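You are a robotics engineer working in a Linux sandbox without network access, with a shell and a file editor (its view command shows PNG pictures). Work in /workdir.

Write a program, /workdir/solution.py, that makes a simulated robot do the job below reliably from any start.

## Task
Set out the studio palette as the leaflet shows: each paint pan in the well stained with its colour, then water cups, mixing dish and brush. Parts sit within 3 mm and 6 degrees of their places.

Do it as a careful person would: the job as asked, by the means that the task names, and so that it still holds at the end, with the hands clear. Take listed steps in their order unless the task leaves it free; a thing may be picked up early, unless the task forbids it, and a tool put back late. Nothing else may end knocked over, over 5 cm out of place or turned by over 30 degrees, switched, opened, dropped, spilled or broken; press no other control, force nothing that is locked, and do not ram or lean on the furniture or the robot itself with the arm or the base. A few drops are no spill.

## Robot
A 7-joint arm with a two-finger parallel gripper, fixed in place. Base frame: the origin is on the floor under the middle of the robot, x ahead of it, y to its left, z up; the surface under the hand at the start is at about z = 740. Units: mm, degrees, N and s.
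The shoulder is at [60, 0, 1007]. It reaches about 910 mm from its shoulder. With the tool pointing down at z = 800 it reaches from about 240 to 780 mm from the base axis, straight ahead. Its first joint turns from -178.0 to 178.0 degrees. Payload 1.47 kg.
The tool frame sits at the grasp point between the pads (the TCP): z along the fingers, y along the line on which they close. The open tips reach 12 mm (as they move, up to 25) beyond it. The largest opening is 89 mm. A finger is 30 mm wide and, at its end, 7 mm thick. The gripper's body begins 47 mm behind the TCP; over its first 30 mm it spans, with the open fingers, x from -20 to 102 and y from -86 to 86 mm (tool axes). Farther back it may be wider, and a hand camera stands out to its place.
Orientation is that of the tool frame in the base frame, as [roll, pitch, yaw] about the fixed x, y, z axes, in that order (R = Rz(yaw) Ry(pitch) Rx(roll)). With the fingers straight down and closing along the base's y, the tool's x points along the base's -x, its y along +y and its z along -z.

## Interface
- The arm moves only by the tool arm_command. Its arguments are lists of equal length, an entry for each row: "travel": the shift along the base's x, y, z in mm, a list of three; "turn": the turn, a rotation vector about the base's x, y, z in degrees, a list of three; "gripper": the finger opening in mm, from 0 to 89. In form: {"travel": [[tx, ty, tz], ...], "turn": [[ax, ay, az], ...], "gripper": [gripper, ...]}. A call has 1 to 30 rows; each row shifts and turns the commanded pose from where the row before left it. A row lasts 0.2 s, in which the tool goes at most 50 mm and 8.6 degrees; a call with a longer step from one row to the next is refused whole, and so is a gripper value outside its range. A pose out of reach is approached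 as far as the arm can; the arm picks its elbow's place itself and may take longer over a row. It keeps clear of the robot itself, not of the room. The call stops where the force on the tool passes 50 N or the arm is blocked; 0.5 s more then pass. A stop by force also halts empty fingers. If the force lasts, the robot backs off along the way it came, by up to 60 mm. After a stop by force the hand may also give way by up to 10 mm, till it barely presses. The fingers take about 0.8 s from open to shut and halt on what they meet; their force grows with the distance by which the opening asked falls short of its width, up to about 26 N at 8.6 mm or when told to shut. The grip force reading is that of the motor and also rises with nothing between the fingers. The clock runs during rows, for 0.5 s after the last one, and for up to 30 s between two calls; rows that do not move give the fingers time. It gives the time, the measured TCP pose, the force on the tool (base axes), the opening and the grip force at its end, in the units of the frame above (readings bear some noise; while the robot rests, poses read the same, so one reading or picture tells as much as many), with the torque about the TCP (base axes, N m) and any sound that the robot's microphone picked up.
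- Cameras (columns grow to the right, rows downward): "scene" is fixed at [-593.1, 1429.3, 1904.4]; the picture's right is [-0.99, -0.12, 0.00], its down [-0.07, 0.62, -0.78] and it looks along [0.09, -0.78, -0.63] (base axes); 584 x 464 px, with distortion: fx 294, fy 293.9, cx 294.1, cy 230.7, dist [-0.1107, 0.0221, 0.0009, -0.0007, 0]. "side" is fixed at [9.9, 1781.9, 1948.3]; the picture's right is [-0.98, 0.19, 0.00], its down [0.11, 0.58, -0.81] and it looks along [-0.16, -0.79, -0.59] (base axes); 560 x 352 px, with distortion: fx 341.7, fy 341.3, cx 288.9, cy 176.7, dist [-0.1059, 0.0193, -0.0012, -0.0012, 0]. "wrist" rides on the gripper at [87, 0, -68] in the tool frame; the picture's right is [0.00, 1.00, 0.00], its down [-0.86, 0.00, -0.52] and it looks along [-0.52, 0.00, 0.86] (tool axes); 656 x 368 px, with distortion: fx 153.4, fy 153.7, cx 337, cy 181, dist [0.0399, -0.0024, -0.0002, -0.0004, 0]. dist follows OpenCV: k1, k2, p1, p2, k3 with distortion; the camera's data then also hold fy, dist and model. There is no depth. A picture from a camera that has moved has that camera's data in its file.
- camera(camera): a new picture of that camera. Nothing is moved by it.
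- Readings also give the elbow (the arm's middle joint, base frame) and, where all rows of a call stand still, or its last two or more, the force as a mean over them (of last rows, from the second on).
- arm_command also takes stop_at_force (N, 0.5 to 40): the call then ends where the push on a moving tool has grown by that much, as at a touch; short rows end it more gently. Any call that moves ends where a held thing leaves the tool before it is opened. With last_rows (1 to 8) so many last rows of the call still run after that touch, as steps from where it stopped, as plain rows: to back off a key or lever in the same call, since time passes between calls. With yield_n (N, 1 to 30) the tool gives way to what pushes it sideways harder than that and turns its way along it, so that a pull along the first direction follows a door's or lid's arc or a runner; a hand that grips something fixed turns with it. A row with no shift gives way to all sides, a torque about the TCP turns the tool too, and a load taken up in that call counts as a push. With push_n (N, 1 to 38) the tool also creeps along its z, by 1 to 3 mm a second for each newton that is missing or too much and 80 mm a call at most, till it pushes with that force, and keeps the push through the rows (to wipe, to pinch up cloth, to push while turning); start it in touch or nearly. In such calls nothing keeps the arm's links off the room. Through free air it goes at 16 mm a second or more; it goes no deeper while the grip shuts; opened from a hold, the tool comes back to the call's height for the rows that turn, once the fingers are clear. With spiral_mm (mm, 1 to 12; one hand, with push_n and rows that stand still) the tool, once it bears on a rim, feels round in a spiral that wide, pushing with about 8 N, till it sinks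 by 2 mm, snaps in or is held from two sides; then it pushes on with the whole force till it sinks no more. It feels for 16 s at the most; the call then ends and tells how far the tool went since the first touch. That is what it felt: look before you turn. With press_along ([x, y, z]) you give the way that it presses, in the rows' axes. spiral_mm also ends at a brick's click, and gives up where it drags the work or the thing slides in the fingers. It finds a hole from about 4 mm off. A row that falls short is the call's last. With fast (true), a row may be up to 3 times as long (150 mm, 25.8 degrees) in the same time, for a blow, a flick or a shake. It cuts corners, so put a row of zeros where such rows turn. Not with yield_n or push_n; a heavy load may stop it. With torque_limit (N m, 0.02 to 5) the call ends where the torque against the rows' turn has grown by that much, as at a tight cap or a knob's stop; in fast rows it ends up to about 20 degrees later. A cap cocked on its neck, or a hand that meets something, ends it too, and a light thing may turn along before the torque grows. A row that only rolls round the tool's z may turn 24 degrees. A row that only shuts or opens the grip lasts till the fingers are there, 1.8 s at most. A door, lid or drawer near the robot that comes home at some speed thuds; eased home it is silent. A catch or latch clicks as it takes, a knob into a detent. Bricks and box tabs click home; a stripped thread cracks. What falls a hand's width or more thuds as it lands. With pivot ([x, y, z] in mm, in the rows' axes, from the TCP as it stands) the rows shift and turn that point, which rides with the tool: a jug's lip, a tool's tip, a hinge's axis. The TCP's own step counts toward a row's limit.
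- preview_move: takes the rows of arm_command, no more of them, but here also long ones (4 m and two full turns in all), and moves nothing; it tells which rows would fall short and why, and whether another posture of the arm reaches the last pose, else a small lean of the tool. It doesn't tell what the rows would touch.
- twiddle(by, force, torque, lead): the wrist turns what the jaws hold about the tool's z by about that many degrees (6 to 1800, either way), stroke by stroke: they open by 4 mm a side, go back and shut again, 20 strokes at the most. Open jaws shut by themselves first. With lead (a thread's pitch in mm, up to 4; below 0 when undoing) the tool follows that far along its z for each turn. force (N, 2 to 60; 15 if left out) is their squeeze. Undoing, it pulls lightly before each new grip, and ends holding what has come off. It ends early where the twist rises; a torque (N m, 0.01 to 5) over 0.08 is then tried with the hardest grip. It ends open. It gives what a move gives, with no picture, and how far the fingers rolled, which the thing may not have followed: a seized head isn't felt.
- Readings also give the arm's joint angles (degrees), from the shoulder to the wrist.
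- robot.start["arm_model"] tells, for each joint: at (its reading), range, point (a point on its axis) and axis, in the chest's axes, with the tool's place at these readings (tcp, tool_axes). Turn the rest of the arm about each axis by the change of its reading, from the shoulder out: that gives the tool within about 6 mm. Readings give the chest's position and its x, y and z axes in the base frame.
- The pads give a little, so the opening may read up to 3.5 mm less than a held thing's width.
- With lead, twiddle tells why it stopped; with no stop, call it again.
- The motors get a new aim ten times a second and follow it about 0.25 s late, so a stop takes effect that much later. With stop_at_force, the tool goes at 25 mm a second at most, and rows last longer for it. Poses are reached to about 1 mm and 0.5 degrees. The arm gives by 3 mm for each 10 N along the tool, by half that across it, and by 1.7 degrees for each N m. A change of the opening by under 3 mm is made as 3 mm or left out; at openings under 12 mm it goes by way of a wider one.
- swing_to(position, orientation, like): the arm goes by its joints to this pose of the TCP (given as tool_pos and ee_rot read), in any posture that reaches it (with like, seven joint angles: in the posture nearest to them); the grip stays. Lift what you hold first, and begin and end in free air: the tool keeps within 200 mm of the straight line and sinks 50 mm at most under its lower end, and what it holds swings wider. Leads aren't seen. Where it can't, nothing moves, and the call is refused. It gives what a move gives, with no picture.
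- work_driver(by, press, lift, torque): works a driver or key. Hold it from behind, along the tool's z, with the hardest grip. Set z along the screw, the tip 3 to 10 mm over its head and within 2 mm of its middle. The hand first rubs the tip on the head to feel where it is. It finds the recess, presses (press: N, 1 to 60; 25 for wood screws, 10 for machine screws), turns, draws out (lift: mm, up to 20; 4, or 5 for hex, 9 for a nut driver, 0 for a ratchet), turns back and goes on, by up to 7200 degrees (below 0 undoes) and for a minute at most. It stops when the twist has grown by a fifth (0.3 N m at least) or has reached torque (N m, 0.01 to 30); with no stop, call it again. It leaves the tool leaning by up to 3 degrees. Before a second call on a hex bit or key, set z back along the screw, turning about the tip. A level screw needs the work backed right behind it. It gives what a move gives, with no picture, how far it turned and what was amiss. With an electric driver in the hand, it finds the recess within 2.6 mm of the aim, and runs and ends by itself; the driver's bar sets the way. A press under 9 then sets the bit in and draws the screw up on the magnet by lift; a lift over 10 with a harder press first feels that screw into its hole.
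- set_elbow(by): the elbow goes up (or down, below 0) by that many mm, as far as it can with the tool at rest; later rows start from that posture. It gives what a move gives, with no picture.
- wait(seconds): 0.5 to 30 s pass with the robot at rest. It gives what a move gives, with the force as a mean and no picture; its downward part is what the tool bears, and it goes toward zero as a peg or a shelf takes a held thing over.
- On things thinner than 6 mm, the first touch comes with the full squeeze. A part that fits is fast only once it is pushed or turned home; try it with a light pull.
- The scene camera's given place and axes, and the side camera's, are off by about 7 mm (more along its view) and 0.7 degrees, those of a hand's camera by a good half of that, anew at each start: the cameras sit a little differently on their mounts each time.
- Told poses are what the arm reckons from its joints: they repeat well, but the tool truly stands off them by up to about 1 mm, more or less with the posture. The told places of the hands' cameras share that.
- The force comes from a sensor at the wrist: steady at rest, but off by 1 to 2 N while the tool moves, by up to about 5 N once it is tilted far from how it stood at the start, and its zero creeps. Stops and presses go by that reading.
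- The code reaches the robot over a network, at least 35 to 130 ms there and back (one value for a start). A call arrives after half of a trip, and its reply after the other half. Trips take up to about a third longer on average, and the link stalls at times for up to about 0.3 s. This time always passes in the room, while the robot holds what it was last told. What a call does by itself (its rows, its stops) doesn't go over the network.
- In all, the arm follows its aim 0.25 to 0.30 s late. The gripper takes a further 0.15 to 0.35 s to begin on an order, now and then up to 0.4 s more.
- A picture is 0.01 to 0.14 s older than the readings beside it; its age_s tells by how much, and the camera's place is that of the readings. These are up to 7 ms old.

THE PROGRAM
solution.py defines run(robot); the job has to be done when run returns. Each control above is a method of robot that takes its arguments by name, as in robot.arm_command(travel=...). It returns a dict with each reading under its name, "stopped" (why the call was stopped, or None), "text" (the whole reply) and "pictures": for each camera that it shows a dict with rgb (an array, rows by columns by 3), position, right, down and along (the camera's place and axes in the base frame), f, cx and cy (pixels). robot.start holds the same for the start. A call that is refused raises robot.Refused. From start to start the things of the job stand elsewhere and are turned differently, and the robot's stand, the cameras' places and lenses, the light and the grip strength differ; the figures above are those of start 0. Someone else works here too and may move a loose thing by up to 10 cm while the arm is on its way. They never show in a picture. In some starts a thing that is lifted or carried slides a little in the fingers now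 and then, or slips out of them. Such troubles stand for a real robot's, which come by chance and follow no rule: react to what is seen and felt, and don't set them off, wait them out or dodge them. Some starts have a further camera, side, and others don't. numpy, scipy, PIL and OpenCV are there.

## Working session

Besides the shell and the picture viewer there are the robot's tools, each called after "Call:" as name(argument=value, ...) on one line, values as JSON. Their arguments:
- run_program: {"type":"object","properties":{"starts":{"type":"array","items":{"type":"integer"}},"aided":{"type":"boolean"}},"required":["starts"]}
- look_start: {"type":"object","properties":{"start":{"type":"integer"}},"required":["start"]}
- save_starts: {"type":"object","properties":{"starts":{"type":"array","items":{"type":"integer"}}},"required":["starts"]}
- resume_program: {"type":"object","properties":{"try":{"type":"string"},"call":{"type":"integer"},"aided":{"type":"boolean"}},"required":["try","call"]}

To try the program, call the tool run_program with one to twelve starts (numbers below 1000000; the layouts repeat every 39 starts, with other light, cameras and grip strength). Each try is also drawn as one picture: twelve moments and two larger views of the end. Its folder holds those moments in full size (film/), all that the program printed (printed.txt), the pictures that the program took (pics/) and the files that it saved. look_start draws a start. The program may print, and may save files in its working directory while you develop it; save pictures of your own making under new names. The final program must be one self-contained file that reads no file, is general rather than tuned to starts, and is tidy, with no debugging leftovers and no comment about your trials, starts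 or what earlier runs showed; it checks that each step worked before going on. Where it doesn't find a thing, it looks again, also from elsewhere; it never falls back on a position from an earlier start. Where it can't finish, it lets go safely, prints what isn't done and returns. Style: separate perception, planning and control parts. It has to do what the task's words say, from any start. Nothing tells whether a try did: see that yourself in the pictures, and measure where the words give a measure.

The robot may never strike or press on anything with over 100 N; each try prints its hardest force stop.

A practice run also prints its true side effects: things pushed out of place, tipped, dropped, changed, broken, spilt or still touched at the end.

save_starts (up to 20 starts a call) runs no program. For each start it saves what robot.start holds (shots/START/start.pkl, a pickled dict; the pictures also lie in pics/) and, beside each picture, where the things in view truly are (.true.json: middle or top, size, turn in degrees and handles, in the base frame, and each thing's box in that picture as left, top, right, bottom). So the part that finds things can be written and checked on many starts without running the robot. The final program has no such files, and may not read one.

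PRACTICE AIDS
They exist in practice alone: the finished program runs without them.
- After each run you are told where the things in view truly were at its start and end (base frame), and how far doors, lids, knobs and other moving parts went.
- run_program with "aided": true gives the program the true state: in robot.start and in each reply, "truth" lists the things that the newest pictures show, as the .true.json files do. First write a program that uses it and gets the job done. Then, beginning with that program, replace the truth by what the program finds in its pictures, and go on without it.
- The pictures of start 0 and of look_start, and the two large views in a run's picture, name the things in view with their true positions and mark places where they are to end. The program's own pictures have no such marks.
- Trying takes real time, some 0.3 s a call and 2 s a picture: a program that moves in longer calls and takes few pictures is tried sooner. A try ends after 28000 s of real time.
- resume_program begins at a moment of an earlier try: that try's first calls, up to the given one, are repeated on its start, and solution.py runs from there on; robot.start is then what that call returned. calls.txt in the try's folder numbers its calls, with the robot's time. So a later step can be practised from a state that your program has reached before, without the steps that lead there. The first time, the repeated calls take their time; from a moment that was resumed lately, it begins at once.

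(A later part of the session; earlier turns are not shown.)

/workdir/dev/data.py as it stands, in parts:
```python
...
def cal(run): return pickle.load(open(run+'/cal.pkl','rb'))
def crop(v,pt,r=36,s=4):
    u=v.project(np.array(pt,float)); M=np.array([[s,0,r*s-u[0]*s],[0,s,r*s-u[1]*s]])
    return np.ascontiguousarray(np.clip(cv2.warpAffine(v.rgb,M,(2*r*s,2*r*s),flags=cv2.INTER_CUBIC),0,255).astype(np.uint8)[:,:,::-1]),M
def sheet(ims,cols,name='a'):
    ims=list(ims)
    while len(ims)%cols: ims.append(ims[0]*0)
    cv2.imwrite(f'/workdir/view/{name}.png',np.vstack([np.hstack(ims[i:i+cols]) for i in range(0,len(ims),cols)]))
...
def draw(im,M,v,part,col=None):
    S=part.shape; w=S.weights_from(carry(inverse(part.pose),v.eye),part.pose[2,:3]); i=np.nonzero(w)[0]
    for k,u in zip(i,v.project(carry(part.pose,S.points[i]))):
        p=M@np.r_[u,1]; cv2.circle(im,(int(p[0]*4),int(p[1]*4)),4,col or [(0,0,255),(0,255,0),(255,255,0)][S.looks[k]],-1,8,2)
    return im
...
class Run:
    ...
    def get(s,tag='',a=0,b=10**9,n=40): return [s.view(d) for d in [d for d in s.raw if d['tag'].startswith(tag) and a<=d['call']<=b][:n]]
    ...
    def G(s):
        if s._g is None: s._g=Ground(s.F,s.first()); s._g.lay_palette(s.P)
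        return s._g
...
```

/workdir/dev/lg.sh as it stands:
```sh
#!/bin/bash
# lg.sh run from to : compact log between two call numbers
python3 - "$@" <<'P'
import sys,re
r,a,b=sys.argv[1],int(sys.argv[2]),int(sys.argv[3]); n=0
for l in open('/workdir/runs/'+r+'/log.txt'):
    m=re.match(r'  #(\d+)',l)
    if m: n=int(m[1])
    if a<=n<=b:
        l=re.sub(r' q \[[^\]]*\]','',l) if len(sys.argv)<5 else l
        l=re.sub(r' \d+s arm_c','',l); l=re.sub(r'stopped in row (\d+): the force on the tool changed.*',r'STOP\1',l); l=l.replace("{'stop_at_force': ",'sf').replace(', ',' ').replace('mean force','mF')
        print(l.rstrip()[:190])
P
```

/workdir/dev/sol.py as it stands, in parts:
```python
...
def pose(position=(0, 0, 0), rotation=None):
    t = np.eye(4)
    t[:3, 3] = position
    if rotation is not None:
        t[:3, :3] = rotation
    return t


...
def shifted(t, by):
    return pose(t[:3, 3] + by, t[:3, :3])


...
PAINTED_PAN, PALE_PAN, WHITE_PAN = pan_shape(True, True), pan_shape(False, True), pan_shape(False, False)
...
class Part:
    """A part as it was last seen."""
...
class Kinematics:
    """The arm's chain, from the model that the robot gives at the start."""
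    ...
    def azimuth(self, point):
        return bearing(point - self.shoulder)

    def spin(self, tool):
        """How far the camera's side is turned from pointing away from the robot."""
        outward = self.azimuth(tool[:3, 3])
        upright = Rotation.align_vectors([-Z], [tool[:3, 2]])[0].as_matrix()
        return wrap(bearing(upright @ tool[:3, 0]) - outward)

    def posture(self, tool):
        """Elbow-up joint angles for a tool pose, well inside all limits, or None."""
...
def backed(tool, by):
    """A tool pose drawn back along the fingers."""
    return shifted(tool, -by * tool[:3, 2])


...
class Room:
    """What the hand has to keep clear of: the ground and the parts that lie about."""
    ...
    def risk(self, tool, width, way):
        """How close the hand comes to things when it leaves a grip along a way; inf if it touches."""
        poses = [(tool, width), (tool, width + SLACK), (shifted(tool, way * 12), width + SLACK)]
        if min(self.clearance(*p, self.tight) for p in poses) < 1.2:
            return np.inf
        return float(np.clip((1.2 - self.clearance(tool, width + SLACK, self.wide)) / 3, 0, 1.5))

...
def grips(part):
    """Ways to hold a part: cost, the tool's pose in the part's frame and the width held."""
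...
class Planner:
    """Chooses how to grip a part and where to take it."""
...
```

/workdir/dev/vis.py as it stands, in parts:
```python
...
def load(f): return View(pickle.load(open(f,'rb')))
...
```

```bash
cd /workdir && cat src/70_job.py dev/data.py
```

```text
# =============================================================================
# The job
# =============================================================================

TOLERANCE = np.array([2.0, 2.0, 4.5])


class Job:
    """Finds the things and sets them out one by one."""

    def __init__(self, robot):
        self.robot = robot
        self.arm = Arm(robot)
        self.hand = Hand(self.arm)
        self.kinematics = self.arm.kinematics
        self.ground = None
        self.parts, self.placed, self.fixtures = {}, set(), []

    # Looking ---------------------------------------------------------------

    def others(self, *names):
        return [part for name, part in self.parts.items() if name not in names]

    def room(self, name=None):
        """The room for handling the named part, or for moving about among all of them."""
        blocks = list(self.fixtures)
        if name == "mixing dish" and name in self.parts and self.hand.held is None:
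            blocks.append(self.parts[name].pieces()[0])
        return Room(self.ground, self.others(name), blocks)

    def look_at(self, room, point, distance, heading, lean):
        """A picture of a point, from as near to the wished side as the arm and the room allow."""
        if self.hand.held is None:
            self.arm.grip = OPEN
        changes = sorted(itertools.product((0, -25, 25, -50, 50, -90, 90), (0, 12, -12, 25, 40)),
                         key=lambda change: abs(change[0]) / 2 + abs(change[1]))
        tries = 0
        for aside, more in changes:
            tool = viewpoint(point, distance, heading + aside, lean + more, room.cruise)
            if tries < 3 and room.is_open(tool, OPEN) and self.kinematics.posture(tool) is not None:
                tries += 1
                if self.arm.travel(tool, room):
                    return [self.arm.look()]
        return []

    def spot_the_palette(self):
        """A picture that shows the palette and its rough pose; the hand turns about to find it."""
        arm, start = self.arm, self.arm.raised(self.arm.tool, TABLE_GUESS + 300)
        for angle in (None, 0, 35, -35, 70, -70, 105, -105):
            if angle is not None and not arm.swing(pose(turn(Z * angle) @ (420, 0, start[2, 3]), hand_axes(angle, 15))):
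                continue
            view = arm.look()
            palette, score = spot_palette(view)
            if score > 0.45:
                palette, share = calibrate([view], palette, arm.mount)
                if share > 0.5:
                    return view, palette
        raise Trouble("the palette is not in sight")

    def find_palette(self):
        """Measures the palette and the camera's mount from several sides and by a light touch."""
        arm = self.arm
        view, palette = self.spot_the_palette()
        views, room = [view], Room(Ground(palette))
        for distance, aside, lean in ((230, 0, 20), (190, 60, 35), (170, 110, 0), (190, -50, 30),
                                      (160, -110, -5), (150, 0, 50), (150, -60, -15)):
            views += self.look_at(room, palette[:3, 3], distance, self.kinematics.azimuth(palette[:3, 3]) + aside, lean)
            palette, share = calibrate(views, palette, arm.mount)
        if share < 0.5:
            raise Trouble("the palette could not be measured")
        spots = [carry(palette, (x, -90, tip_reach(0))) for x in (-130, 130)]
        spot = min(spots, key=lambda s: abs(np.linalg.norm(s[:2]) - 480))
        touch = pose(spot, hand_axes(self.kinematics.azimuth(spot)))
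        arm.grip = 0.0
        if arm.travel(shifted(touch, Z * 8), room) and not arm.feel(shifted(touch, -Z * 4), 1.0, 2):
            arm.follow([arm.aim])
            if abs(arm.tool[2, 3] - spot[2]) < 3.5:
                palette = calibrate(views, shifted(palette, Z * (arm.tool[2, 3] - spot[2])), arm.mount, True)[0]
        arm.move(shifted(arm.aim, Z * 40))
        self.ground = Ground(palette)
        return views

    def palette_in(self, view, hidden=()):
        """The palette's pose as a close picture shows it, or None; notes it if the palette has slid."""
        view = view.without([*hidden, *(self.parts[name] for name in self.placed)])
        for far in (False, True):
            palette, share = palette_nearby(view, self.ground.palette, far)
            if share > 0.65:
                if np.abs(difference(self.ground.palette, palette) * (1, 1, 1, 1, 1, 2)).max() > 1:
                    self.lay_palette(palette)
                return palette
        return None

    def lay_palette(self, palette):
        self.ground.lay_palette(palette)
        self.parts.update({name: Part(SHAPES[name], palette @ HOMES[name]) for name in self.placed})

    def find_palette_again(self):
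        """Looks from high above for a palette that is not where it was."""
        centre = self.ground.palette[:3, 3]
        for aside in (0, 50, -50):
            for view in self.look_at(self.room(), centre, 260, self.kinematics.azimuth(centre) + aside, 10):
                rough = spot_palette(view, centre[2])[0]
                palette, share = palette_nearby(view.without(self.others()), rough, True)
                if share > 0.5:
                    return self.lay_palette(palette)
        raise Trouble("the palette is not in sight")

    def survey(self, views=(), twist=0):
        """Looks all round the palette and takes stock of the parts that are not in place."""
        palette, room, views = self.ground.palette, self.room(), list(views)
        for x, y, aside, lean in SURVEY:
            point = carry(palette, (x, y, 0))
            views += self.look_at(room, point, 190, self.kinematics.azimuth(point) + aside + twist, lean)
        self.ground = ground = Ground(palette, views)
        self.parts = {name: self.parts[name] for name in self.placed}
        low, high = ground.mat_low - 46, ground.mat_high + (46, 70)

        def skip(spot):
            return (not twist and ground.is_on_palette(spot, -5)) or ground.height(spot, ground.tall) > spot[2] + 20

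        for name, box in (("mixing dish", (low + 30, high - 30)), ("brush", ((-80, 110), (80, 180))),
                          ("brush", (low + 30, high - 30))):
            if name not in self.parts:
                part = recognise(name, views, ground, *box, self.others())
                self.parts.update({name: part} if part else {})
        fits = search([PAINTED_PAN, WHITE_PAN], views, ground, low, high, 5 if twist else 3, skip)
        missing = [name for name in PAN_WELLS if name not in self.parts]
        self.parts.update(name_pans(fits, missing, views, ground, self.others()))
        missing = [name for name in CUPS if name not in self.parts]
        fits = search([CUP], views, ground, low, high, skip=skip) if missing else []
        for guess in distinct(fits, self.others())[:6]:
            if missing and distinct([guess], self.others()):
                cup = self.seek(missing[0], guess, 16)[0]
                self.parts.update({missing.pop(0): cup} if cup else {})
        self.note_cradle()

    def note_cradle(self):
        """A brush that lies above the mat is on its cradle, which stays behind."""
        brush = self.parts.get("brush")
        if brush and not self.fixtures and not self.ground.is_on_palette(brush.centre):
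            if brush.centre[2] - self.ground.height(brush.centre) > BRUSH_RADIUS + 5:
                axes = pose(brush.centre, turn(Z * bearing(brush.pose[:3, 2])))
                self.fixtures = [carry(axes, corners((x - 5, -14, -10), (x + 5, 14, 6))) for x in (-FORK_X, FORK_X)]

    def inspect(self, part, distance=135):
        """Close pictures of a part from two sides, or three if it does not lie flat."""
        room, heading = self.room(), self.kinematics.azimuth(part.centre)
        sides = [(heading + aside, 0) for aside in (-50, 50)]
        if part.shape is not BRUSH and part.tilt > 45:
            axis = heading + wrap(bearing(part.pose[:3, 2]) - heading, 180)
            sign = -1 if axis > heading else 1
            sides = [(axis + sign * aside, lean) for aside, lean in ((15, -8), (90, 20), (165, -8))]
        elif distance > 135 or (part.shape is not BRUSH and part.tilt > 6):
            sides = [(heading + aside, lean) for aside, lean in ((-85, 0), (0, 15), (85, 0))]
        if self.kinematics.spin(self.arm.tool) > 0:
            sides.reverse()
        distance += 0.6 * (part.shape.radius - 25)
        return [view for side in sides for view in self.look_at(room, part.centre, distance, *side)]

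    def seek(self, name, guess, reach):
        """The named part as seen from close by, if it lies within reach of a guess, and the pictures."""
        views = self.inspect(guess)
        part = views and confirmed(guess, views, self.ground)
        if part and abs(part.tilt - guess.tilt) < 30:
            return part, views
        spot = self.ground.local(guess.centre)[:2]
        for size in sorted({16, reach}):
            if size > 16:
                views += self.inspect(Part(PAINTED_PAN, pose(guess.centre)), 230)
            part = views and recognise(name, views, self.ground, spot - size, spot + size, self.others(name))
            if part:
                views = self.inspect(part) + (views if size == 16 else [])
                part = confirmed(part, views, self.ground)
            if part:
                return part, views
        return None, views

    def find(self, name):
        """Where the named part is now, and close pictures of it; looks ever more widely."""
        for twist in (None, 40, -40):
            if twist:
                self.survey(twist=twist)
            if name in self.parts:
                part, views = self.seek(name, self.parts[name], 128)
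                if part:
                    self.parts[name] = part = Part(part.shape, levelled(part), part.score)
                    return part, views
        raise Lost("it was not found")

    def sits_right(self, name, views):
        """Whether the pictures show the named part seated in its place."""
        shape = SHAPES[name]
        palette = self.palette_in(views[0], [self.parts[name]]) if views else None
        if palette is None:
            return False
        views = [view.without(self.others(name)) for view in views] if shape is DISH else views
        part = fit_part(shape, palette @ HOMES[name], views, LEVEL if len(views) < 2 else LOOSE)
        return part.score > 0.7 * SURE[shape.kind] and (off_home(name, part, palette) < TOLERANCE).all()

    # Handling --------------------------------------------------------------

    def pick(self, name, part, views, aside=False):
        """Picks a part up by the best plan that the arm can carry out, after a last look."""
        arm, room = self.arm, self.room(name)
        for plan in Planner(self.kinematics, room).plans(name, part, aside):
            tool = part.pose @ plan.grip
            arm.grip = plan.width + SLACK
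            if not arm.travel(backed(tool, HOVER), room, [backed(tool, HOVER / 2), tool, shifted(tool, Z * 40)]):
                continue
            view = arm.look()
            last = fit_part(part.shape, part.pose, [view], LEVEL)
            if last.score < 0.5 * part.score or np.linalg.norm(last.centre - part.centre) > 3:
                raise Trouble("the part has moved")
            part = fit_part(part.shape, part.pose, [view, view, *views[:3]], (2, 2, 0.1, 0.1, 0.1, 3))
            self.hand.take(part, plan.grip, plan.width)
            return plan
        return None

    def carry_to(self, name, tool, height):
        """Brings the held part to a height above a pose of the hand."""
        arrived = self.arm.travel(shifted(tool, Z * height), self.room(name), [tool])
        self.hand.check_hold()
        if not arrived:
            raise Trouble("the place is out of reach")

    def line_up(self, name, home, height):
        """Holds the part so high over its place; gives the hand's pose that will seat it."""
        arm, hand = self.arm, self.hand
        for _ in range(4):
            over = shifted(self.ground.palette @ home @ inverse(hand.held), Z * height)
            if np.abs(difference(arm.aim, over)).max() > 12:
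                self.carry_to(name, shifted(over, -Z * height), height)
            view = hand.look()
            hand.check_hold()
            palette = self.palette_in(view, [hand.part()])
            if palette is None:
                self.find_palette_again()
                continue
            seated = palette @ home @ inverse(hand.held)
            change = np.abs(difference(arm.aim, shifted(seated, Z * height))).max()
            if change <= 12:
                arm.move(shifted(seated, Z * height))
            if change < 3:
                return seated
        raise Trouble("the part could not be lined up")

    def put_home(self, name, plan):
        """Lines the held part up over its place, lowers it in and lets go."""
        arm, hand = self.arm, self.hand
        height = WELL_DEPTH + 8
        for attempt in range(3):
            seated = self.line_up(name, plan.home, height)
            short = hand.lower(seated)
            if short > 3 and attempt and hand.shape is not BRUSH:
                short = hand.jiggle(seated)
            hand.check_hold()
            if short < 3:
                self.parts[name] = hand.let_go(Z)
                return
            arm.move(shifted(seated, Z * height))
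        raise Trouble("the part does not go in")

    def set_down(self, name, tool):
        """Sets the held part down on the mat, for a new grip."""
        arm, hand = self.arm, self.hand
        self.carry_to(name, tool, 12)
        arm.feel(shifted(tool, -Z * 5), 1.5, 3)
        part = hand.let_go(-arm.tool[:3, 2])
        self.parts[name] = Part(part.shape, self.as_it_falls(part))

    def as_it_falls(self, part):
        """The pose in which a part that is let go will probably come to lie."""
        rotation = part.pose[:3, :3]
        if part.shape is not BRUSH and part.tilt < 45:
            rotation = Rotation.align_vectors([Z], [rotation[:, 2]])[0].as_matrix() @ rotation
        return pose((*part.centre[:2], self.ground.rest_heights(part.shape, rotation[None], part.centre[None])[0, 0]),
                    rotation)

    def free_the_hand(self, name):
        """After a mishap: sets down what the fingers still hold and notes where the part may be."""
        arm, hand = self.arm, self.hand
        if hand.held is None:
            return
        if hand.is_holding():
            ends = Planner(self.kinematics, self.room(name)).set_downs(hand.part(), inverse(hand.held), hand.width)
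            for cost, tool, _ in sorted(ends, key=lambda end: end[0])[:3]:
                with contextlib.suppress(Trouble):
                    if cost < np.inf and hand.is_holding():
                        return self.set_down(name, tool)
        if hand.is_holding():
            arm.feel(shifted(arm.tool, -Z * 150), 3, 3)
        part = hand.let_go(Z)
        self.parts[name] = Part(part.shape, self.as_it_falls(part))

    def clear_the_way(self, name):
        """Moves the nearest loose neighbour of a part that cannot be gripped."""
        centre = self.parts[name].centre
        loose = {other: np.linalg.norm(part.centre - centre) - part.shape.radius
                 for other, part in self.parts.items() if other != name and other not in self.placed}
        for other in sorted(loose, key=loose.get)[:2]:
            if loose[other] < 70:
                try:
                    plan = self.pick(other, *self.find(other), aside=True)
                    if plan:
                        return self.set_down(other, plan.release)
                finally:
                    self.free_the_hand(other)
        raise Trouble("there is no way to grip it")

    def set_out(self, name):
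        """Brings one part to its place, as often as that takes."""
        self.placed.discard(name)
        for _ in range(9):
            try:
                part, views = self.find(name)
                if (off_home(name, part, self.ground.palette) < TOLERANCE).all():
                    break
                plan = self.pick(name, part, views)
                if plan is None:
                    self.clear_the_way(name)
                elif plan.home is None:
                    self.set_down(name, plan.release)
                else:
                    self.put_home(name, plan)
                    if self.sits_right(name, [self.arm.look()]):
                        break
            except Lost:
                return
            except Trouble:
                self.free_the_hand(name)
        else:
            return
        self.parts[name] = Part(SHAPES[name], self.ground.palette @ HOMES[name])
        self.placed.add(name)

    def doubtful(self):
        """Those placed parts that pictures of the whole palette do not show in their places."""
        palette, room = self.ground.palette, self.room()
        views = []
        for x, y, aside in ((-70, -50, -50), (-70, 50, 50), (70, 50, -50), (70, -50, 50)):
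            point = carry(palette, (x, y, 0))
            views += self.look_at(room, point, 160, self.kinematics.azimuth(point) + aside, 5)
        return [name for name in HOMES if name in self.placed and not self.sits_right(
            name, best_views(views, self.parts[name].centre, 3, SHAPES[name] is CUP))]

    def work(self):
        self.survey(self.find_palette())
        for stage in STAGES:
            for name in stage:
                self.set_out(name)
            for name in self.doubtful() + [name for name in stage if name not in self.placed]:
                self.set_out(name)

    def withdraw(self):
        self.arm.move(self.arm.raised(self.arm.aim, TABLE_GUESS + 150))
        self.arm.set_grip(OPEN)


# Points of the palette's frame to look at: x, y, the camera's turn from outward and the hand's lean.
SURVEY = ((-170, -130, 0, 15), (-350, -130, -40, 15), (-350, 0, 40, 10), (-330, 150, -30, 15), (-170, 150, 30, 25),
          (0, 150, -20, 30), (170, 150, 40, 25), (220, 120, -70, 10), (350, 150, 0, 15), (340, 110, 70, 5),
          (370, 0, -40, 10), (210, 0, 30, 10), (350, -140, 40, 15), (180, -140, -30, 15), (0, -150, 20, 15))


def run(robot):
    job = Job(robot)
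    try:
        job.work()
    except Trouble as trouble:
        print(f"Stopped: {trouble}.")
    job.withdraw()
    undone = [name + " pan" * (name in PAN_WELLS) for name in HOMES if name not in job.placed]
    print("Not set out: " + ", ".join(undone) + "." if undone else "The palette is set out.")
from sol import *
import sol, pickle, glob, time
np.set_printoptions(suppress=True,linewidth=200)
def shots(run,mount=None):
    if mount is None:
        d=pickle.load(open(run+'/shots.pkl','rb')); mount=Mount(d,reading_pose(d)); c=cal(run); mount.error=c['err']; mount.place=c.get('place',mount.place)
    out=[]
    with open(run+'/shots.pkl','rb') as f:
        while True:
            try: d=pickle.load(f)
            except EOFError: break
            d['rgb']=cv2.imdecode(d['rgb'],1)
            v=View(d,reading_pose(d),d['width'],mount); v.tag=d['tag']; v.truth=d['truth']; v.call=d['call']; out.append(v)
    return out
def cal(run): return pickle.load(open(run+'/cal.pkl','rb'))
def crop(v,pt,r=36,s=4):
    u=v.project(np.array(pt,float)); M=np.array([[s,0,r*s-u[0]*s],[0,s,r*s-u[1]*s]])
    return np.ascontiguousarray(np.clip(cv2.warpAffine(v.rgb,M,(2*r*s,2*r*s),flags=cv2.INTER_CUBIC),0,255).astype(np.uint8)[:,:,::-1]),M
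def sheet(ims,cols,name='a'):
    ims=list(ims)
    while len(ims)%cols: ims.append(ims[0]*0)
    cv2.imwrite(f'/workdir/view/{name}.png',np.vstack([np.hstack(ims[i:i+cols]) for i in range(0,len(ims),cols)]))
def label(im,t,y=12): cv2.putText(im,t,(2,y),0,.42,(0,0,0),3); cv2.putText(im,t,(2,y),0,.42,(0,255,255),1); return im
def ray(v,u):
    K=np.array([[v.focal[0],0,v.middle[0]],[0,v.focal[1],v.middle[1]],[0,0,1]])
    x=cv2.undistortPointsIter(np.array([[u]],float),K,np.array(v.distortion,float),None,None,(3,50,1e-6))[0,0]
    return unit(v.camera[:3,:3]@np.r_[x,1])
def uncrop(M,p): return (np.array(p,float)-M[:,2])/M[0,0]
def onz(v,u,z): d=ray(v,u); return v.eye+d*(z-v.eye[2])/d[2]
def tri(obs):
    A=np.zeros((3,3));b=np.zeros(3)
    for v,u in obs: d=ray(v,u); Q=np.eye(3)-np.outer(d,d); A+=Q; b+=Q@v.eye
    return np.linalg.solve(A,b)

def draw(im,M,v,part,col=None):
    S=part.shape; w=S.weights_from(carry(inverse(part.pose),v.eye),part.pose[2,:3]); i=np.nonzero(w)[0]
    for k,u in zip(i,v.project(carry(part.pose,S.points[i]))):
        p=M@np.r_[u,1]; cv2.circle(im,(int(p[0]*4),int(p[1]*4)),4,col or [(0,0,255),(0,255,0),(255,255,0)][S.looks[k]],-1,8,2)
    return im
def sname(s): return 'white' if s is WHITE_PAN else s.kind
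def nms(parts):
    out=[]
    for p in parts:
        if not any(p.overlaps(o) for o in out): out.append(p)
    return out
def truth_pose(v,name):
    for t in v.truth or []:
        if t['name'].startswith(name): return t
class Run:
    def __init__(s,name):
        s.dir=name if '/' in name else '/workdir/runs/'+name; s.name=s.dir.split('/')[-1]; s.cal=cal(s.dir); s.raw=[]
        with open(s.dir+'/shots.pkl','rb') as f:
            while True:
                try: s.raw.append(pickle.load(f))
                except EOFError: break
        s.mount=Mount(s.raw[0],reading_pose(s.raw[0])); s.mount.error=s.cal['err']; s.mount.place=s.cal.get('place',s.mount.place); s.P=s.cal['P']; s.F=s.cal.get('frame',s.P); s._g=None
    def view(s,d):
        d=dict(d); d['rgb']=cv2.imdecode(d['rgb'],1); v=View(d,reading_pose(d),d['width'],s.mount); v.tag=d['tag']; v.truth=d['truth']; v.call=d['call']; return v
    def get(s,tag='',a=0,b=10**9,n=40): return [s.view(d) for d in [d for d in s.raw if d['tag'].startswith(tag) and a<=d['call']<=b][:n]]
    def first(s): return [s.view(d) for d in s.raw[:30] if d['tag'] in('find_palette:','survey:')][:23]
    @property
    def G(s):
        if s._g is None: s._g=Ground(s.F,s.first()); s._g.lay_palette(s.P)
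        return s._g
def runs(pat): return (Run(r) for r in sorted(glob.glob('/workdir/runs/'+pat)))
```

```bash
cd /workdir && ls runs | tr '\n' ' '; echo; grep -n "yellow" runs/013_start15/log.txt | cut -c1-220 | head -30; cat dev/t30.py
```

```text
002_start1 004_start0 005_start0 006_start1 006_start2 006_start4 007_start15 007_start16 007_start19 007_start22 007_start23 007_start32 007_start37 007_start8 007_start9 008_start19 008_start8 009_start0 010_start0 010_start5 011_start0 011_start39 012_start0 013_start0 013_start1 013_start15 013_start4 
97:=   yellow <pan [-392.3, -19.8, -9.7] tilt 92 yaw 10 s0.61>
540:> set_out [yellow] #370 653s
541:>> seek [yellow <pan [-392.3, -19.8, -9.7] tilt 92 yaw 10 s0.61> 128] #370 653s
544:  #373 shot 88 seek:yellow
546:  #376 shot 89 seek:yellow
549:  #379 shot 90 seek:yellow
552:>> pick [yellow <pan [-392.5, -19.9, -11.0] tilt 90 yaw 191 s0.55> [V V V]] #379 663s
554:>> clear_the_way [yellow] #379 664s
556:>> free_the_hand [yellow] #379 664s
558:>> seek [yellow <pan [-392.5, -19.9, -11.0] tilt 90 yaw 191 s0.55> 128] #379 664s
561:  #382 shot 91 seek:yellow
563:  #385 shot 92 seek:yellow
566:  #388 shot 93 seek:yellow
569:>> pick [yellow <pan [-392.8, -19.8, -11.0] tilt 90 yaw 197 s0.57> [V V V]] #388 673s
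571:>> clear_the_way [yellow] #388 674s
573:>> free_the_hand [yellow] #388 674s
575:>> seek [yellow <pan [-392.8, -19.8, -11.0] tilt 90 yaw 197 s0.57> 128] #388 674s
578:  #391 shot 94 seek:yellow
581:  #394 shot 95 seek:yellow
583:  #397 shot 96 seek:yellow
586:>> pick [yellow <pan [-392.9, -19.8, -11.0] tilt 90 yaw 183 s0.56> [V V V]] #397 686s
588:>> clear_the_way [yellow] #397 686s
590:>> free_the_hand [yellow] #397 686s
592:>> seek [yellow <pan [-392.9, -19.8, -11.0] tilt 90 yaw 183 s0.56> 128] #397 686s
594:  #400 shot 97 seek:yellow
597:  #403 shot 98 seek:yellow
600:  #406 shot 99 seek:yellow
603:>> pick [yellow <pan [-392.9, -19.8, -11.0] tilt 90 yaw 193 s0.53> [V V V]] #406 696s
605:>> clear_the_way [yellow] #406 696s
607:>> free_the_hand [yellow] #406 696s
from data import *
def var(edge,step,inset,ridge):
    width, length, height = PAN_SIZE
    rings = [box_ring(width, length, height / 2), box_ring(width, length, 3 - height / 2), box_ring(width - 3.6, length - 3.6, -height / 2)]
    shape = Shape("pan", rings, PAINTED_PAN.rests, 1.25)
    lower = [*shape.wall_edges(1), *shape.ring_edges(1), *shape.ring_edges(2)]
    shape.band(0, -1.5, -1, 0.8)
    upper = [*shape.ring_edges(0), *shape.wall_edges(0)]
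    if step: shape.outline(upper, STEP, step, True, 0.35)
    shape.creases(upper, 1.0)
    shape.outline([(a-o*inset,b-o*inset,t,o) for a,b,t,o in shape.ring_edges(0)], EDGE, edge)
    shape.outline(shape.wall_edges(0), EDGE, edge*.5)
    if ridge: shape.rim(1.5,1.2,ridge)
    shape.outline(lower, STEP, 0.8, True, 0.35)
    shape.creases([*shape.wall_edges(1), *shape.ring_edges(2)], 0.6)
    shape.outline(lower, EDGE, 0.15)
    return shape.finished()
SH=[PALE_PAN,var(1,0,0,0),var(1,0,.6,0),var(1,0,.6,.4)]
for R in runs('013*'):
    G=R.G; name='beige'
    O=R.get('seek:'+name,n=2); home=R.P@HOMES[name]
    c=carry(O[0].camera,(0,0,135)); l=G.local(c)[:2]
    f=search([PAINTED_PAN,WHITE_PAN],O,G,l-16,l+16)[0]
    H=best_views(R.get('doubt',n=4),home[:3,3],3); S=R.get('set_out:'+name,n=1); E=best_views(R.first(),home[:3,3],3)
    print(R.name,*['%s'%[round(fit_part(s,p,vs,LEVEL).score,2) for s in SH] for p,vs in ((f.pose,O),(f.pose@TURNED_OVER,O),(home,H),(home,S),(home,E))])
```

```bash
cd /workdir/dev && export OMP_NUM_THREADS=1 && ls; cat > t31.py <<'E'
from data import *
R=Run('013_start15'); G=R.G
st=pickle.load(open('/workdir/shots/15/start.pkl','rb')) if glob.glob('/workdir/shots/15/start.pkl') else pickle.load(open(glob.glob('/workdir/shots/*/start.pkl')[0],'rb'))
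K=Kinematics(st)
print(K.limits.T, K.points, K.axes, K.shoulder, sep='\n')
p=Part(PAINTED_PAN,R.cal['parts']['yellow'])
print(p.pose.round(2), G.mat_low, G.mat_high, np.linalg.norm((p.centre-K.shoulder)[:2]), K.azimuth(p.centre))
room=Room(G,[]); PL=Planner(K,room)
for c,g,w in grips(p):
    t=p.pose@g; r=room.risk(t,w,-t[:3,2])
    print(round(c,2),w,t[:3,2].round(2),'spin %.0f'%K.spin(t),r,[K.posture(x) is not None for x in (t,backed(t,35),shifted(t,Z*50))], np.linalg.norm((t[:3,3]-247*t[:3,2]-K.shoulder)[:2]).round())
V=R.get('seek:yellow',n=3)
sheet([draw(*crop(v,p.centre,45,3),v,p) for v in V],3)
E
python3 t31.py
```

```text
ba.py
ba0.npy
base.py
build.sh
data.py
ed.py
exp1.py
gather.py
lg.sh
log.py
show.py
sol.py
t1.py
t10.py
t11.py
t12.py
t13.py
t14.py
t15.py
t2.py
t20.py
t21.py
t22.py
t23.py
t24.py
t25.py
t26.py
t27.py
t28.py
t29.py
t3.py
t30.py
t4.py
t5.py
t6.py
t7.py
t8.py
t9.py
touch.py
trace.py
vis.py
[[-175. -116. -175.   -3. -175.  -95. -175.]
 [ 175.  118.  175.  181.  175.  178.  175.]]
[[  60.     0.1 1007. ]
 [  60.     0.1 1007. ]
 [ -21.9 -140.7 1250.6]
 [  19.3 -120.6 1276.1]
 [ 305.1   83.1 1264.8]
 [ 305.1   83.1 1264.8]
 [ 364.1  130.9 1167.7]]
[[ 0.          0.          1.        ]
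 [-0.86422107  0.50311226  0.        ]
 [-0.27969919 -0.48049861  0.8311976 ]
 [-0.55162766  0.78903956  0.27041356]
 [ 0.75368435  0.61038732 -0.24369494]
 [-0.62939094  0.77708882  0.0001    ]
 [-0.0007     -0.0004     -0.99999967]]
[  60.     0.1 1007. ]
[[ -0.    -0.53  -0.85  72.94]
 [  0.    -0.85   0.53 740.92]
 [ -1.    -0.     0.   752.47]
 [  0.     0.     0.     1.  ]] [-370. -180.] [370. 170.] 740.935446880133 88.99898144215125
6.39 38.0 [ 0.73 -0.46 -0.5 ] spin 58 inf [False, False, False] 884.0
6.69 38.0 [ 0.73 -0.46 -0.5 ] spin 57 inf [False, False, False] 886.0
3.87 38.0 [ 0.6  -0.38 -0.71] spin 58 inf [False, False, False] 855.0
4.17 38.0 [ 0.6  -0.38 -0.71] spin 58 inf [False, False, False] 857.0
2.07 38.0 [ 0.42 -0.27 -0.87] spin 58 0.0 [False, False, False] 818.0
2.37 38.0 [ 0.42 -0.27 -0.87] spin 58 0.0 [False, False, False] 820.0
0.99 38.0 [ 0.22 -0.14 -0.97] spin 59 0.0 [False, False, False] 779.0
1.29 38.0 [ 0.22 -0.14 -0.97] spin 58 0.0 [False, False, False] 780.0
0.63 38.0 [ 0.  0. -1.] spin 59 inf [False, False, False] 741.0
0.93 38.0 [ 0.  0. -1.] spin 59 0.0 [False, False, False] 741.0
0.99 38.0 [-0.22  0.14 -0.97] spin 59 inf [True, True, True] 708.0
1.29 38.0 [-0.22  0.14 -0.97] spin 59 inf [True, True, True] 707.0
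2.07 38.0 [-0.42  0.27 -0.87] spin 60 inf [True, True, True] 681.0
2.37 38.0 [-0.42  0.27 -0.87] spin 60 inf [True, True, True] 681.0
3.87 38.0 [-0.6   0.38 -0.71] spin 60 inf [True, True, True] 663.0
4.17 38.0 [-0.6   0.38 -0.71] spin 60 inf [True, True, True] 662.0
6.39 38.0 [-0.73  0.46 -0.5 ] spin 60 inf [True, True, True] 652.0
6.69 38.0 [-0.73  0.46 -0.5 ] spin 60 inf [True, True, True] 651.0
6.39 38.0 [-0.73  0.46 -0.5 ] spin -120 inf [True, True, True] 652.0
6.69 38.0 [-0.73  0.46 -0.5 ] spin -120 inf [True, True, True] 651.0
3.87 38.0 [-0.6   0.38 -0.71] spin -120 inf [True, True, True] 663.0
4.17 38.0 [-0.6   0.38 -0.71] spin -120 inf [True, True, True] 662.0
2.07 38.0 [-0.42  0.27 -0.87] spin -120 inf [True, True, True] 681.0
2.37 38.0 [-0.42  0.27 -0.87] spin -120 inf [True, True, True] 681.0
0.99 38.0 [-0.22  0.14 -0.97] spin -121 inf [True, True, True] 708.0
1.29 38.0 [-0.22  0.14 -0.97] spin -121 inf [True, True, True] 707.0
0.63 38.0 [ 0.  0. -1.] spin -121 inf [False, False, False] 741.0
0.93 38.0 [ 0.  0. -1.] spin -121 0.0 [False, False, False] 741.0
0.99 38.0 [ 0.22 -0.14 -0.97] spin -121 0.0 [False, False, False] 779.0
1.29 38.0 [ 0.22 -0.14 -0.97] spin -122 0.0 [False, False, False] 780.0
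2.07 38.0 [ 0.42 -0.27 -0.87] spin -122 0.0 [False, False, False] 818.0
2.37 38.0 [ 0.42 -0.27 -0.87] spin -122 0.0 [False, False, False] 820.0
3.87 38.0 [ 0.6  -0.38 -0.71] spin -122 inf [False, False, False] 855.0
4.17 38.0 [ 0.6  -0.38 -0.71] spin -122 0.0 [False, False, False] 857.0
6.39 38.0 [ 0.73 -0.46 -0.5 ] spin -122 inf [False, False, False] 884.0
6.69 38.0 [ 0.73 -0.46 -0.5 ] spin -123 inf [False, False, False] 886.0
```

View /workdir/view/a.png

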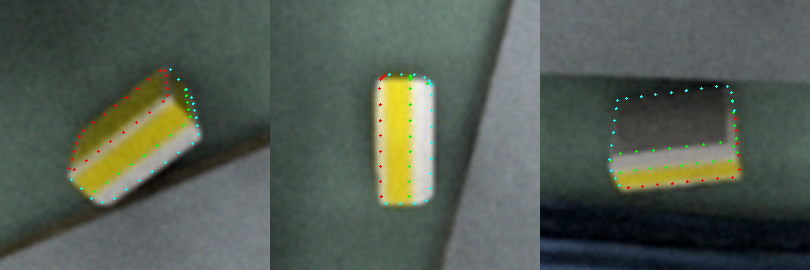

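```bash
cd /workdir && for r in runs/013*; do echo $r $(stat -c '%y' $r/log.txt | cut -c12-19) $(grep -o '^  #[0-9]* [0-9]*s' $r/log.txt | tail -1) $(ls $r); grep EVENTS $r/log.txt | cut -c1-1500; done; du -sh runs; df -h /workdir | tail -1
```

```text
runs/013_start0 11:01:55 #725 1152s cal.pkl calls.txt film film.png log.txt pics printed.txt shots.pkl solution.py
EVENTS short 4.5 grey #107; short 4.5 black #133; staged purple #273; short 4.5 purple #291; staged orange #387; put_home:brush the part could not be lined up #592; staged brush #598; put_home:brush the part could not be lined up #635; staged brush #641; unseated brush #693; doubtful ['gold', 'orange', 'red', 'pink', 'brush'] #693
runs/013_start1 11:07:43 #839 1503s cal.pkl calls.txt film film.png log.txt pics printed.txt shots.pkl solution.py
EVENTS put_home:grey the arm was stopped on its way #112; put_home:blue the arm was stopped on its way #192; slid green [ 0.4 -0.   3. ] p-0.8 #270; slid green [ 0.6 -0.   3. ] p-0.9 #272; clear_the_way:white there is no way to grip it #287; staged white #309; staged white #331; survey missing [] #437; survey missing [] #521; short 4.6 beige #545; short 2.5 beige #549; slid pink [0.4 0.  3.6] p-1.1 #709; slid pink [0.2 0.  3.5] p-1.0 #711; doubtful ['beige'] #729; survey missing [] #813
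runs/013_start15 11:03:17 #840 1235s cal.pkl calls.txt film film.png log.txt pics printed.txt shots.pkl solution.py
EVENTS staged black #128; staged teal #191; slid green [0.2 0.  2.2] p-1.0 #229; short 2.8 beige #281; staged purple #304; staged brown #348; clear_the_way:yellow there is no way to grip it #379; clear_the_way:yellow there is no way to grip it #388; clear_the_way:yellow there is no way to grip it #397; clear_the_way:yellow there is no way to grip it #406; clear_the_way:yellow there is no way to grip it #415; clear_the_way:yellow there is no way to grip it #424; clear_the_way:yellow there is no way to grip it #433; clear_the_way:yellow there is no way to grip it #442; clear_the_way:yellow there is no way to grip it #451; slid orange [-0.1  0.   1.9] p-1.8 #489; slid pink [0.3 0.  2. ] p-0.4 #533; doubtful ['blue'] #551; clear_the_way:yellow there is no way to grip it #566; clear_the_way:yellow there is no way to grip it #575; clear_the_way:yellow there is no way to grip it #584; clear_the_way:yellow there is no way to grip it #593; clear_the_way:yellow there is no way to grip it #602; clear_the_way:yellow there is no way to grip it #611; clear_the_way:yellow there is no way to grip it #620; clear_the_way:yellow there is no way to grip it #629; clear_the_way:yellow there is no way to grip it #638; doubtful ['blue', 'gold', 'orange', 'pink'] #694; short 4.1 mixing dish #736; doubtful ['blue', 'red'] #756; doubtful ['blue', 'purple', 'orange', 'red', 'pink', 'brush'] #802
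runs/013_start4 11:03:19 #800 1239s cal.pkl calls.txt film film.png log.txt pics printed.txt shots.pkl solution.py
EVENTS staged black #131; staged black #153; short 2.1 teal #215; staged orange #395; short 4.0 red #435; doubtful ['pink'] #477; short 4.6 first cup #501; short 5.3 first cup #505; jiggled 1.1 #506; staged second cup #533; staged second cup #555; doubtful ['brown', 'pink'] #589; doubtful ['pink'] #635; put_home:brush the part could not be lined up #678; staged brush #684; unseated brush #706; doubtful ['green', 'purple', 'orange', 'red', 'pink', 'brush'] #724; unseated brush #792
1.3G	runs
/dev/vda        252G  2.8G   79G   4% /
```

```bash
cd /workdir && for r in runs/013_start{0,4,15}; do echo $r; grep "sits_right" $r/log.txt | cut -c1-150 | awk '/False/' | head -12; done; grep "sits_right.*brush" runs/013*/log.txt | cut -c1-190
```

```text
runs/013_start0
<< sits_right False gold <pan [-92.5, -72.2, 1.5] tilt 1 yaw -1 s0.44> [46.3  0.5  1.9] 
<< sits_right False orange <pan [-92.5, -72.2, 1.5] tilt 1 yaw -1 s0.44> [92.3  0.5  1.9] 
<< sits_right False red <pan [-92.5, -72.2, 1.5] tilt 1 yaw -1 s0.44> [138.3   0.5   1.9] 
<< sits_right False pink <pan [-92.5, -72.2, 1.5] tilt 1 yaw -1 s0.44> [184.3   0.5   1.9] 
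<< sits_right False brush <dish [-29.6, -0.9, 7.4] tilt 0 yaw 0 s0.62> [117.4   3.5  90.1] 
runs/013_start4
<< sits_right False pink <pan [91.7, -72.1, 0.5] tilt 5 yaw 0 s0.49> [0.3 0.5 4.7] 
<< sits_right False brown <pan [123.7, 21.3, 3.0] tilt 2 yaw 91 s0.62> [0.7 2.  2.2] 
<< sits_right False pink <pan [92.8, -74.0, -0.4] tilt 5 yaw 0 s0.48> [0.2 1.4 4.7] 
<< sits_right False pink <pan [92.2, -73.5, 0.5] tilt 5 yaw -0 s0.48> [1.  0.5 4.6] 
<< sits_right False brush <brush [2.5, -116.0, 24.8] tilt 90 yaw -84 s0.71> [ 1.  13.9  0.3] 
<< sits_right False green <pan [-90.9, 70.9, 3.3] tilt 0 yaw -0 s0.55> [0.7 2.3 0.3] 
<< sits_right False purple <pan [-120.5, -22.4, 2.3] tilt 1 yaw 89 s0.39> [242.8   1.3   1.3] 
<< sits_right False orange <pan [-45.9, -73.0, 1.1] tilt 1 yaw -0 s0.57> [46.   0.1  1.6] 
<< sits_right False red <pan [-45.9, -73.0, 1.1] tilt 1 yaw -0 s0.57> [92.   0.1  1.6] 
<< sits_right False pink <pan [-45.9, -73.0, 1.1] tilt 1 yaw -0 s0.57> [1.38e+02 1.00e-01 1.60e+00] 
<< sits_right False brush <dish [-29.8, -0.8, 7.8] tilt 1 yaw -0 s0.58> [118.5   3.1  89.9] 
<< sits_right False brush <brush [0.8, -115.9, 24.4] tilt 89 yaw -12 s0.70> [ 2.2 13.5  0.6] 
runs/013_start15
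<< sits_right False blue <pan [1.1, 71.7, 1.7] tilt 6 yaw 0 s0.53> [1.2 0.7 5.6] 
<< sits_right False blue <pan [0.6, 71.6, 2.4] tilt 5 yaw -0 s0.53> [0.7 1.4 5.2] 
<< sits_right False gold <pan [-45.3, -71.4, 3.6] tilt 2 yaw -0 s0.52> [1.1 2.6 1.6] 
<< sits_right False orange <pan [-0.2, -71.7, 3.2] tilt 2 yaw -0 s0.54> [0.5 2.2 1.9] 
<< sits_right False pink <pan [90.7, -71.0, 3.4] tilt 1 yaw 1 s0.39> [1.7 2.4 0.8] 
<< sits_right False blue <pan [1.2, 71.6, 2.2] tilt 5 yaw 0 s0.56> [1.2 1.2 5.2] 
<< sits_right False red <pan [45.7, -70.7, 3.1] tilt 3 yaw 2 s0.54> [1.5 2.1 3.2] 
<< sits_right False blue <pan [1.0, 71.5, 1.9] tilt 5 yaw 0 s0.54> [1.1 0.9 4.6] 
<< sits_right False purple <pan [-121.9, -23.2, 0.9] tilt 2 yaw 89 s0.40> [2.438e+02 1.000e-01 2.400e+00] 
<< sits_right False orange <pan [-45.6, -72.0, 2.4] tilt 2 yaw -0 s0.59> [45.4  1.4  1.8] 
<< sits_right False red <pan [-45.6, -72.0, 2.4] tilt 2 yaw -0 s0.59> [91.4  1.4  1.8] 
<< sits_right False pink <pan [-45.6, -72.0, 2.4] tilt 2 yaw -0 s0.59> [137.4   1.4   1.8] 
runs/013_start0/log.txt:<< sits_right True brush <brush [0.1, -113.8, 10.9] tilt 90 yaw 0 s0.69> [0.8 0.  0.2] 
runs/013_start0/log.txt:<< sits_right False brush <dish [-29.6, -0.9, 7.4] tilt 0 yaw 0 s0.62> [117.4   3.5  90.1] 
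runs/013_start15/log.txt:<< sits_right True brush <brush [0.9, -113.2, 10.9] tilt 90 yaw 0 s0.68> [2.  0.  0.1] 
runs/013_start15/log.txt:<< sits_right False brush <dish [-29.7, -0.2, 7.8] tilt 0 yaw -0 s0.55> [118.4   3.1  90. ] 
runs/013_start4/log.txt:<< sits_right False brush <brush [2.5, -116.0, 24.8] tilt 90 yaw -84 s0.71> [ 1.  13.9  0.3] 
runs/013_start4/log.txt:<< sits_right False brush <dish [-29.8, -0.8, 7.8] tilt 1 yaw -0 s0.58> [118.5   3.1  89.9] 
runs/013_start4/log.txt:<< sits_right False brush <brush [0.8, -115.9, 24.4] tilt 89 yaw -12 s0.70> [ 2.2 13.5  0.6] 
```

```bash
cd /workdir && dev/lg.sh 013_start4 655 710 | cut -c1-170
```

```text
  #656 8  [329.1 28.4 812.1] [-179.9 -0.1 89.5] F [0.9 -0.3 0.3] w 10.9 24.6
  #657 shot 158 put_home:brush
<<< look V held [-0.3  0.   0. ] p-0.1 | firm 0.65 slid 0.71 [-1.3  0.1  1.2] p-1.3
<<< palette_nearby [[444.4 28.0 764.2] 0.45] [ 0.74  0.62  0.    0.    0.   -0.03]
<<< palette_nearby [[444.4 28.0 764.2] 0.45] [ 0.75  0.62  0.    0.    0.   -0.03]
>>> find_palette_again [] #657 1040s
  #659 13  [463.9 29.7 924.6] [179.9 -10.2 4.4] F [0.4 -0.3 0.0] w 10.9 24.9
  #660 shot 159 find_palette_again:brush
<<<< palette_nearby [[444.4 29.1 764.2] 0.81] [ 2.94  2.38  0.    0.    0.   -0.09]
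<<<< lay_palette None [ 1.2 -0.9  0.   0.   0.  -0.3]
<<< find_palette_again None
  #662 13  [329.2 28.5 812.7] [-179.9 -0.1 90.0] F [0.8 -0.5 0.5] w 10.9 24.9
  #663 shot 160 put_home:brush
<<< look V held [-0.5  0.   0. ] p-0.2 | firm 0.68 slid 0.71 [-1.3 -0.1  1.3] p-1.2
<<< palette_nearby [[444.1 28.3 764.2] 0.51] [ 0.76 -0.26  0.    0.    0.   -0.08]
<<< palette_nearby [[444.1 28.3 764.2] 0.49] [ 0.76 -0.28  0.    0.    0.   -0.1 ]
>>> find_palette_again [] #663 1052s
  #665 13  [463.7 29.5 925.2] [179.9 -10.1 4.3] F [0.6 -0.6 -0.2] w 10.9 24.3
    off [-0.6  1.  -0.7 -0.1  0.1  0. ]
  #666 shot 161 find_palette_again:brush
<<<< palette_nearby [[443.9 29.3 764.2] 0.92] [ 2.74  1.86  0.    0.    0.   -0.12]
<<<< lay_palette None [ 1.  -1.4  0.   0.   0.  -0.3]
<<< find_palette_again None
  #668 13  [328.3 28.8 812.4] [179.9 -0.5 89.6] F [0.4 -0.3 0.1] w 10.9 25.0
  #669 shot 162 put_home:brush
<<< look V held [-0.6  0.   0.1] p-0.4 | firm 0.68 slid 0.71 [-1.4 -0.1  1.3] p-1.3
<<< palette_nearby [[444.5 28.1 764.2] 0.48] [ 1.21  0.63  0.    0.    0.   -0.05]
<<< palette_nearby [[444.6 27.6 764.2] 0.62] [1.65 0.73 0.   0.   0.   0.02]
>>> find_palette_again [] #669 1064s
  #671 13  [462.7 29.6 925.1] [179.9 -10.1 4.5] F [0.3 -0.1 -0.1] w 10.9 25.0
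    off [-1.1  1.1 -0.7 -0.1  0.1 -0.1]
  #672 shot 163 find_palette_again:brush
<<<< palette_nearby [[444.3 29.6 764.2] 0.83] [ 2.43  2.26  0.    0.    0.   -0.13]
<<<< lay_palette None [ 0.6 -1.   0.   0.   0.  -0.3]
<<< find_palette_again None
  #674 13  [328.8 29.8 812.4] [-180.0 -0.4 89.5] F [0.5 -0.5 0.4] w 10.9 24.9
  #675 shot 164 put_home:brush
<<< look V held [-0.7  0.   0.1] p-0.5 | firm 0.68 slid 0.71 [-1.4 -0.   1.3] p-1.3
<<< palette_nearby [[444.5 28.8 764.2] 0.53] [0.76 0.23 0.   0.   0.   0.05]
<<< palette_nearby [[444.5 28.7 764.2] 0.57] [0.86 0.24 0.   0.   0.   0.07]
>>> find_palette_again [] #675 1079s
  #677 13  [464.0 31.0 924.7] [180.0 -10.0 4.4] F [0.4 -0.6 0.1] w 10.9 25.2
  #678 shot 165 find_palette_again:brush
<<<< palette_nearby [[444.4 29.0 764.2] 0.85] [ 3.05  2.37  0.    0.    0.   -0.11]
<<<< lay_palette None [ 1.3 -0.9  0.   0.   0.  -0.3]
<<< find_palette_again None
!! put_home TROUBLE the part could not be lined up
>> free_the_hand [brush] #678 1086s
>>> set_down [brush [444.7 295.4 779.0]] #678 1086s
  #680 8  [443.9 295.7 790.7] [-179.8 -0.1 37.5] F [0.5 -0.2 0.1] w 10.9 24.6
  #681 12 sf3} [444.1 295.6 778.8] [-179.9 -0.1 37.4] F [0.5 -0.3 0.3] w 10.9 25.0 STOP11
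  #682 1  [444.1 295.6 778.8] [-179.9 -0.1 37.4] F [0.4 -0.1 0.2] w 20.1 0.0 mF: [0.5 -0.21 0.13]
  #683 2  [444.0 295.7 790.5] [-179.9 -0.1 37.4] F [0.3 -0.3 0.4] w 20.1 0.1
  #684 1  [443.9 295.6 812.5] [-179.9 -0.2 37.5] F [0.5 -0.4 0.3] w 20.1 0.1
<<< set_down None
<< free_the_hand None
>> seek [brush <brush [-265.3 -0.6 -7.4] tilt 90 yaw -67 s0.00> 128] #684 1098s
  #686 8  [445.2 295.6 835.7] [180.0 0.0 -12.5] F [0.3 -0.4 0.0] w 88.8 0.1
  #687 shot 166 seek:brush
  #689 14  [443.5 297.0 835.3] [179.9 0.0 87.8] F [0.5 -0.3 0.1] w 88.8 0.0
  #690 shot 167 seek:brush
<<< confirmed <brush [-265.5 -0.2 -7.6] tilt 90 yaw 38 s0.62> best <brush [-265.5 -0.2 -7.6] tilt 90 yaw 38 s0.62>
<< seek [<brush [-265.5 -0.2 -7.6] tilt 90 yaw 38 s0.62> [V V]]
>> pick [brush <brush [-265.5 -0.2 -7.6] tilt 90 yaw -39 s0.62> [V V]] #690 1103s
  #692 8  [443.5 295.2 812.2] [-179.9 0.1 37.5] F [0.4 -0.5 0.4] w 19.1 0.1
  #693 shot 168 pick:brush
>>> take [<brush [-265.6 -0.4 -7.6] tilt 90 yaw 127 s0.64> [-21.7 0.0 0.0] 10.80] #693 1107s
  #694 1  [443.5 296.2 790.1] [-179.9 0.2 37.6] F [0.6 -0.3 0.7] w 19.1 0.1
  #695 5 sf4} [443.6 295.5 778.9] [-179.9 0.1 37.6] F [0.5 0.0 0.4] w 19.1 0.0
  #696 1  [443.6 295.6 778.8] [-179.9 0.1 37.6] F [0.5 -0.3 0.4] w 10.9 24.8 mF: [0.44 -0.23 0.3]
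  #697 3  [443.4 295.7 799.0] [-179.9 0.1 37.6] F [0.5 -0.4 0.1] w 10.9 25.3
<<< take None [0.6 0.0 22.3]
<< pick <plan 1.7 w11 tz[1.0 -0.0 -0.0] home>
>> put_home [brush <plan 1.7 w11 tz[1.0 -0.0 -0.0] home>] #697 1111s
  #699 9  [329.3 28.1 812.9] [-179.8 0.1 89.8] F [0.6 -0.7 0.2] w 10.9 24.5
  #700 shot 169 put_home:brush
<<< look V held [-0.4  0.   0. ] p0.1 | firm 0.64 slid 0.71 [-1.4  0.1  1.6] p0.1
<<< palette_nearby [[444.4 27.9 764.2] 0.46] [ 1.09 -0.02  0.    0.    0.   -0.06]
<<< palette_nearby [[444.8 27.4 764.2] 0.69] [1.6  0.47 0.   0.   0.   0.35]
<<< lay_palette None [ 2.9 -0.4  0.   0.   0.   0.1]
  #701 1  [330.0 26.2 812.6] [-179.8 0.1 90.4] F [0.2 -0.5 0.2] w 10.9 24.7
  #702 11 sf4} [330.5 26.6 798.6] [-179.8 0.1 90.4] F [0.5 -0.3 1.0] w 10.9 24.9 STOP11
<<< lower 1.16
  #703 1  [330.5 26.6 798.6] [-179.8 0.1 90.4] F [0.3 -0.4 0.3] w 20.1 0.1 mF: [0.42 -0.29 0.41]
  #704 3  [330.1 26.5 810.6] [-179.9 0.1 90.4] F [0.5 -0.3 0.1] w 20.1 0.1
  #705 1  [329.2 26.4 832.2] [-179.9 0.1 90.4] F [0.4 -0.3 -0.2] w 20.1 0.0
<< put_home None
  #706 shot 170 set_out:brush
<<< palette_nearby [[444.2 28.9 764.2] 0.43] [-1.52 -0.62  0.    0.    0.   -0.29]
<<< palette_nearby [[444.2 29.5 764.2] 0.50] [-2.11 -0.61  0.    0.    0.   -0.28]
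<< sits_right False brush <brush [2.5 -116.0 24.8] tilt 90 yaw -84 s0.71> [ 1.  13.9  0.3]
>> seek [brush <brush [3.1 -114.9 12.1] tilt 90 yaw 256 s0.00> 128] #706 1124s
  #708 5  [331.6 27.7 854.5] [179.9 -0.1 55.6] F [0.3 -0.1 0.4] w 88.8 0.0
  #709 shot 171 seek:brush
```

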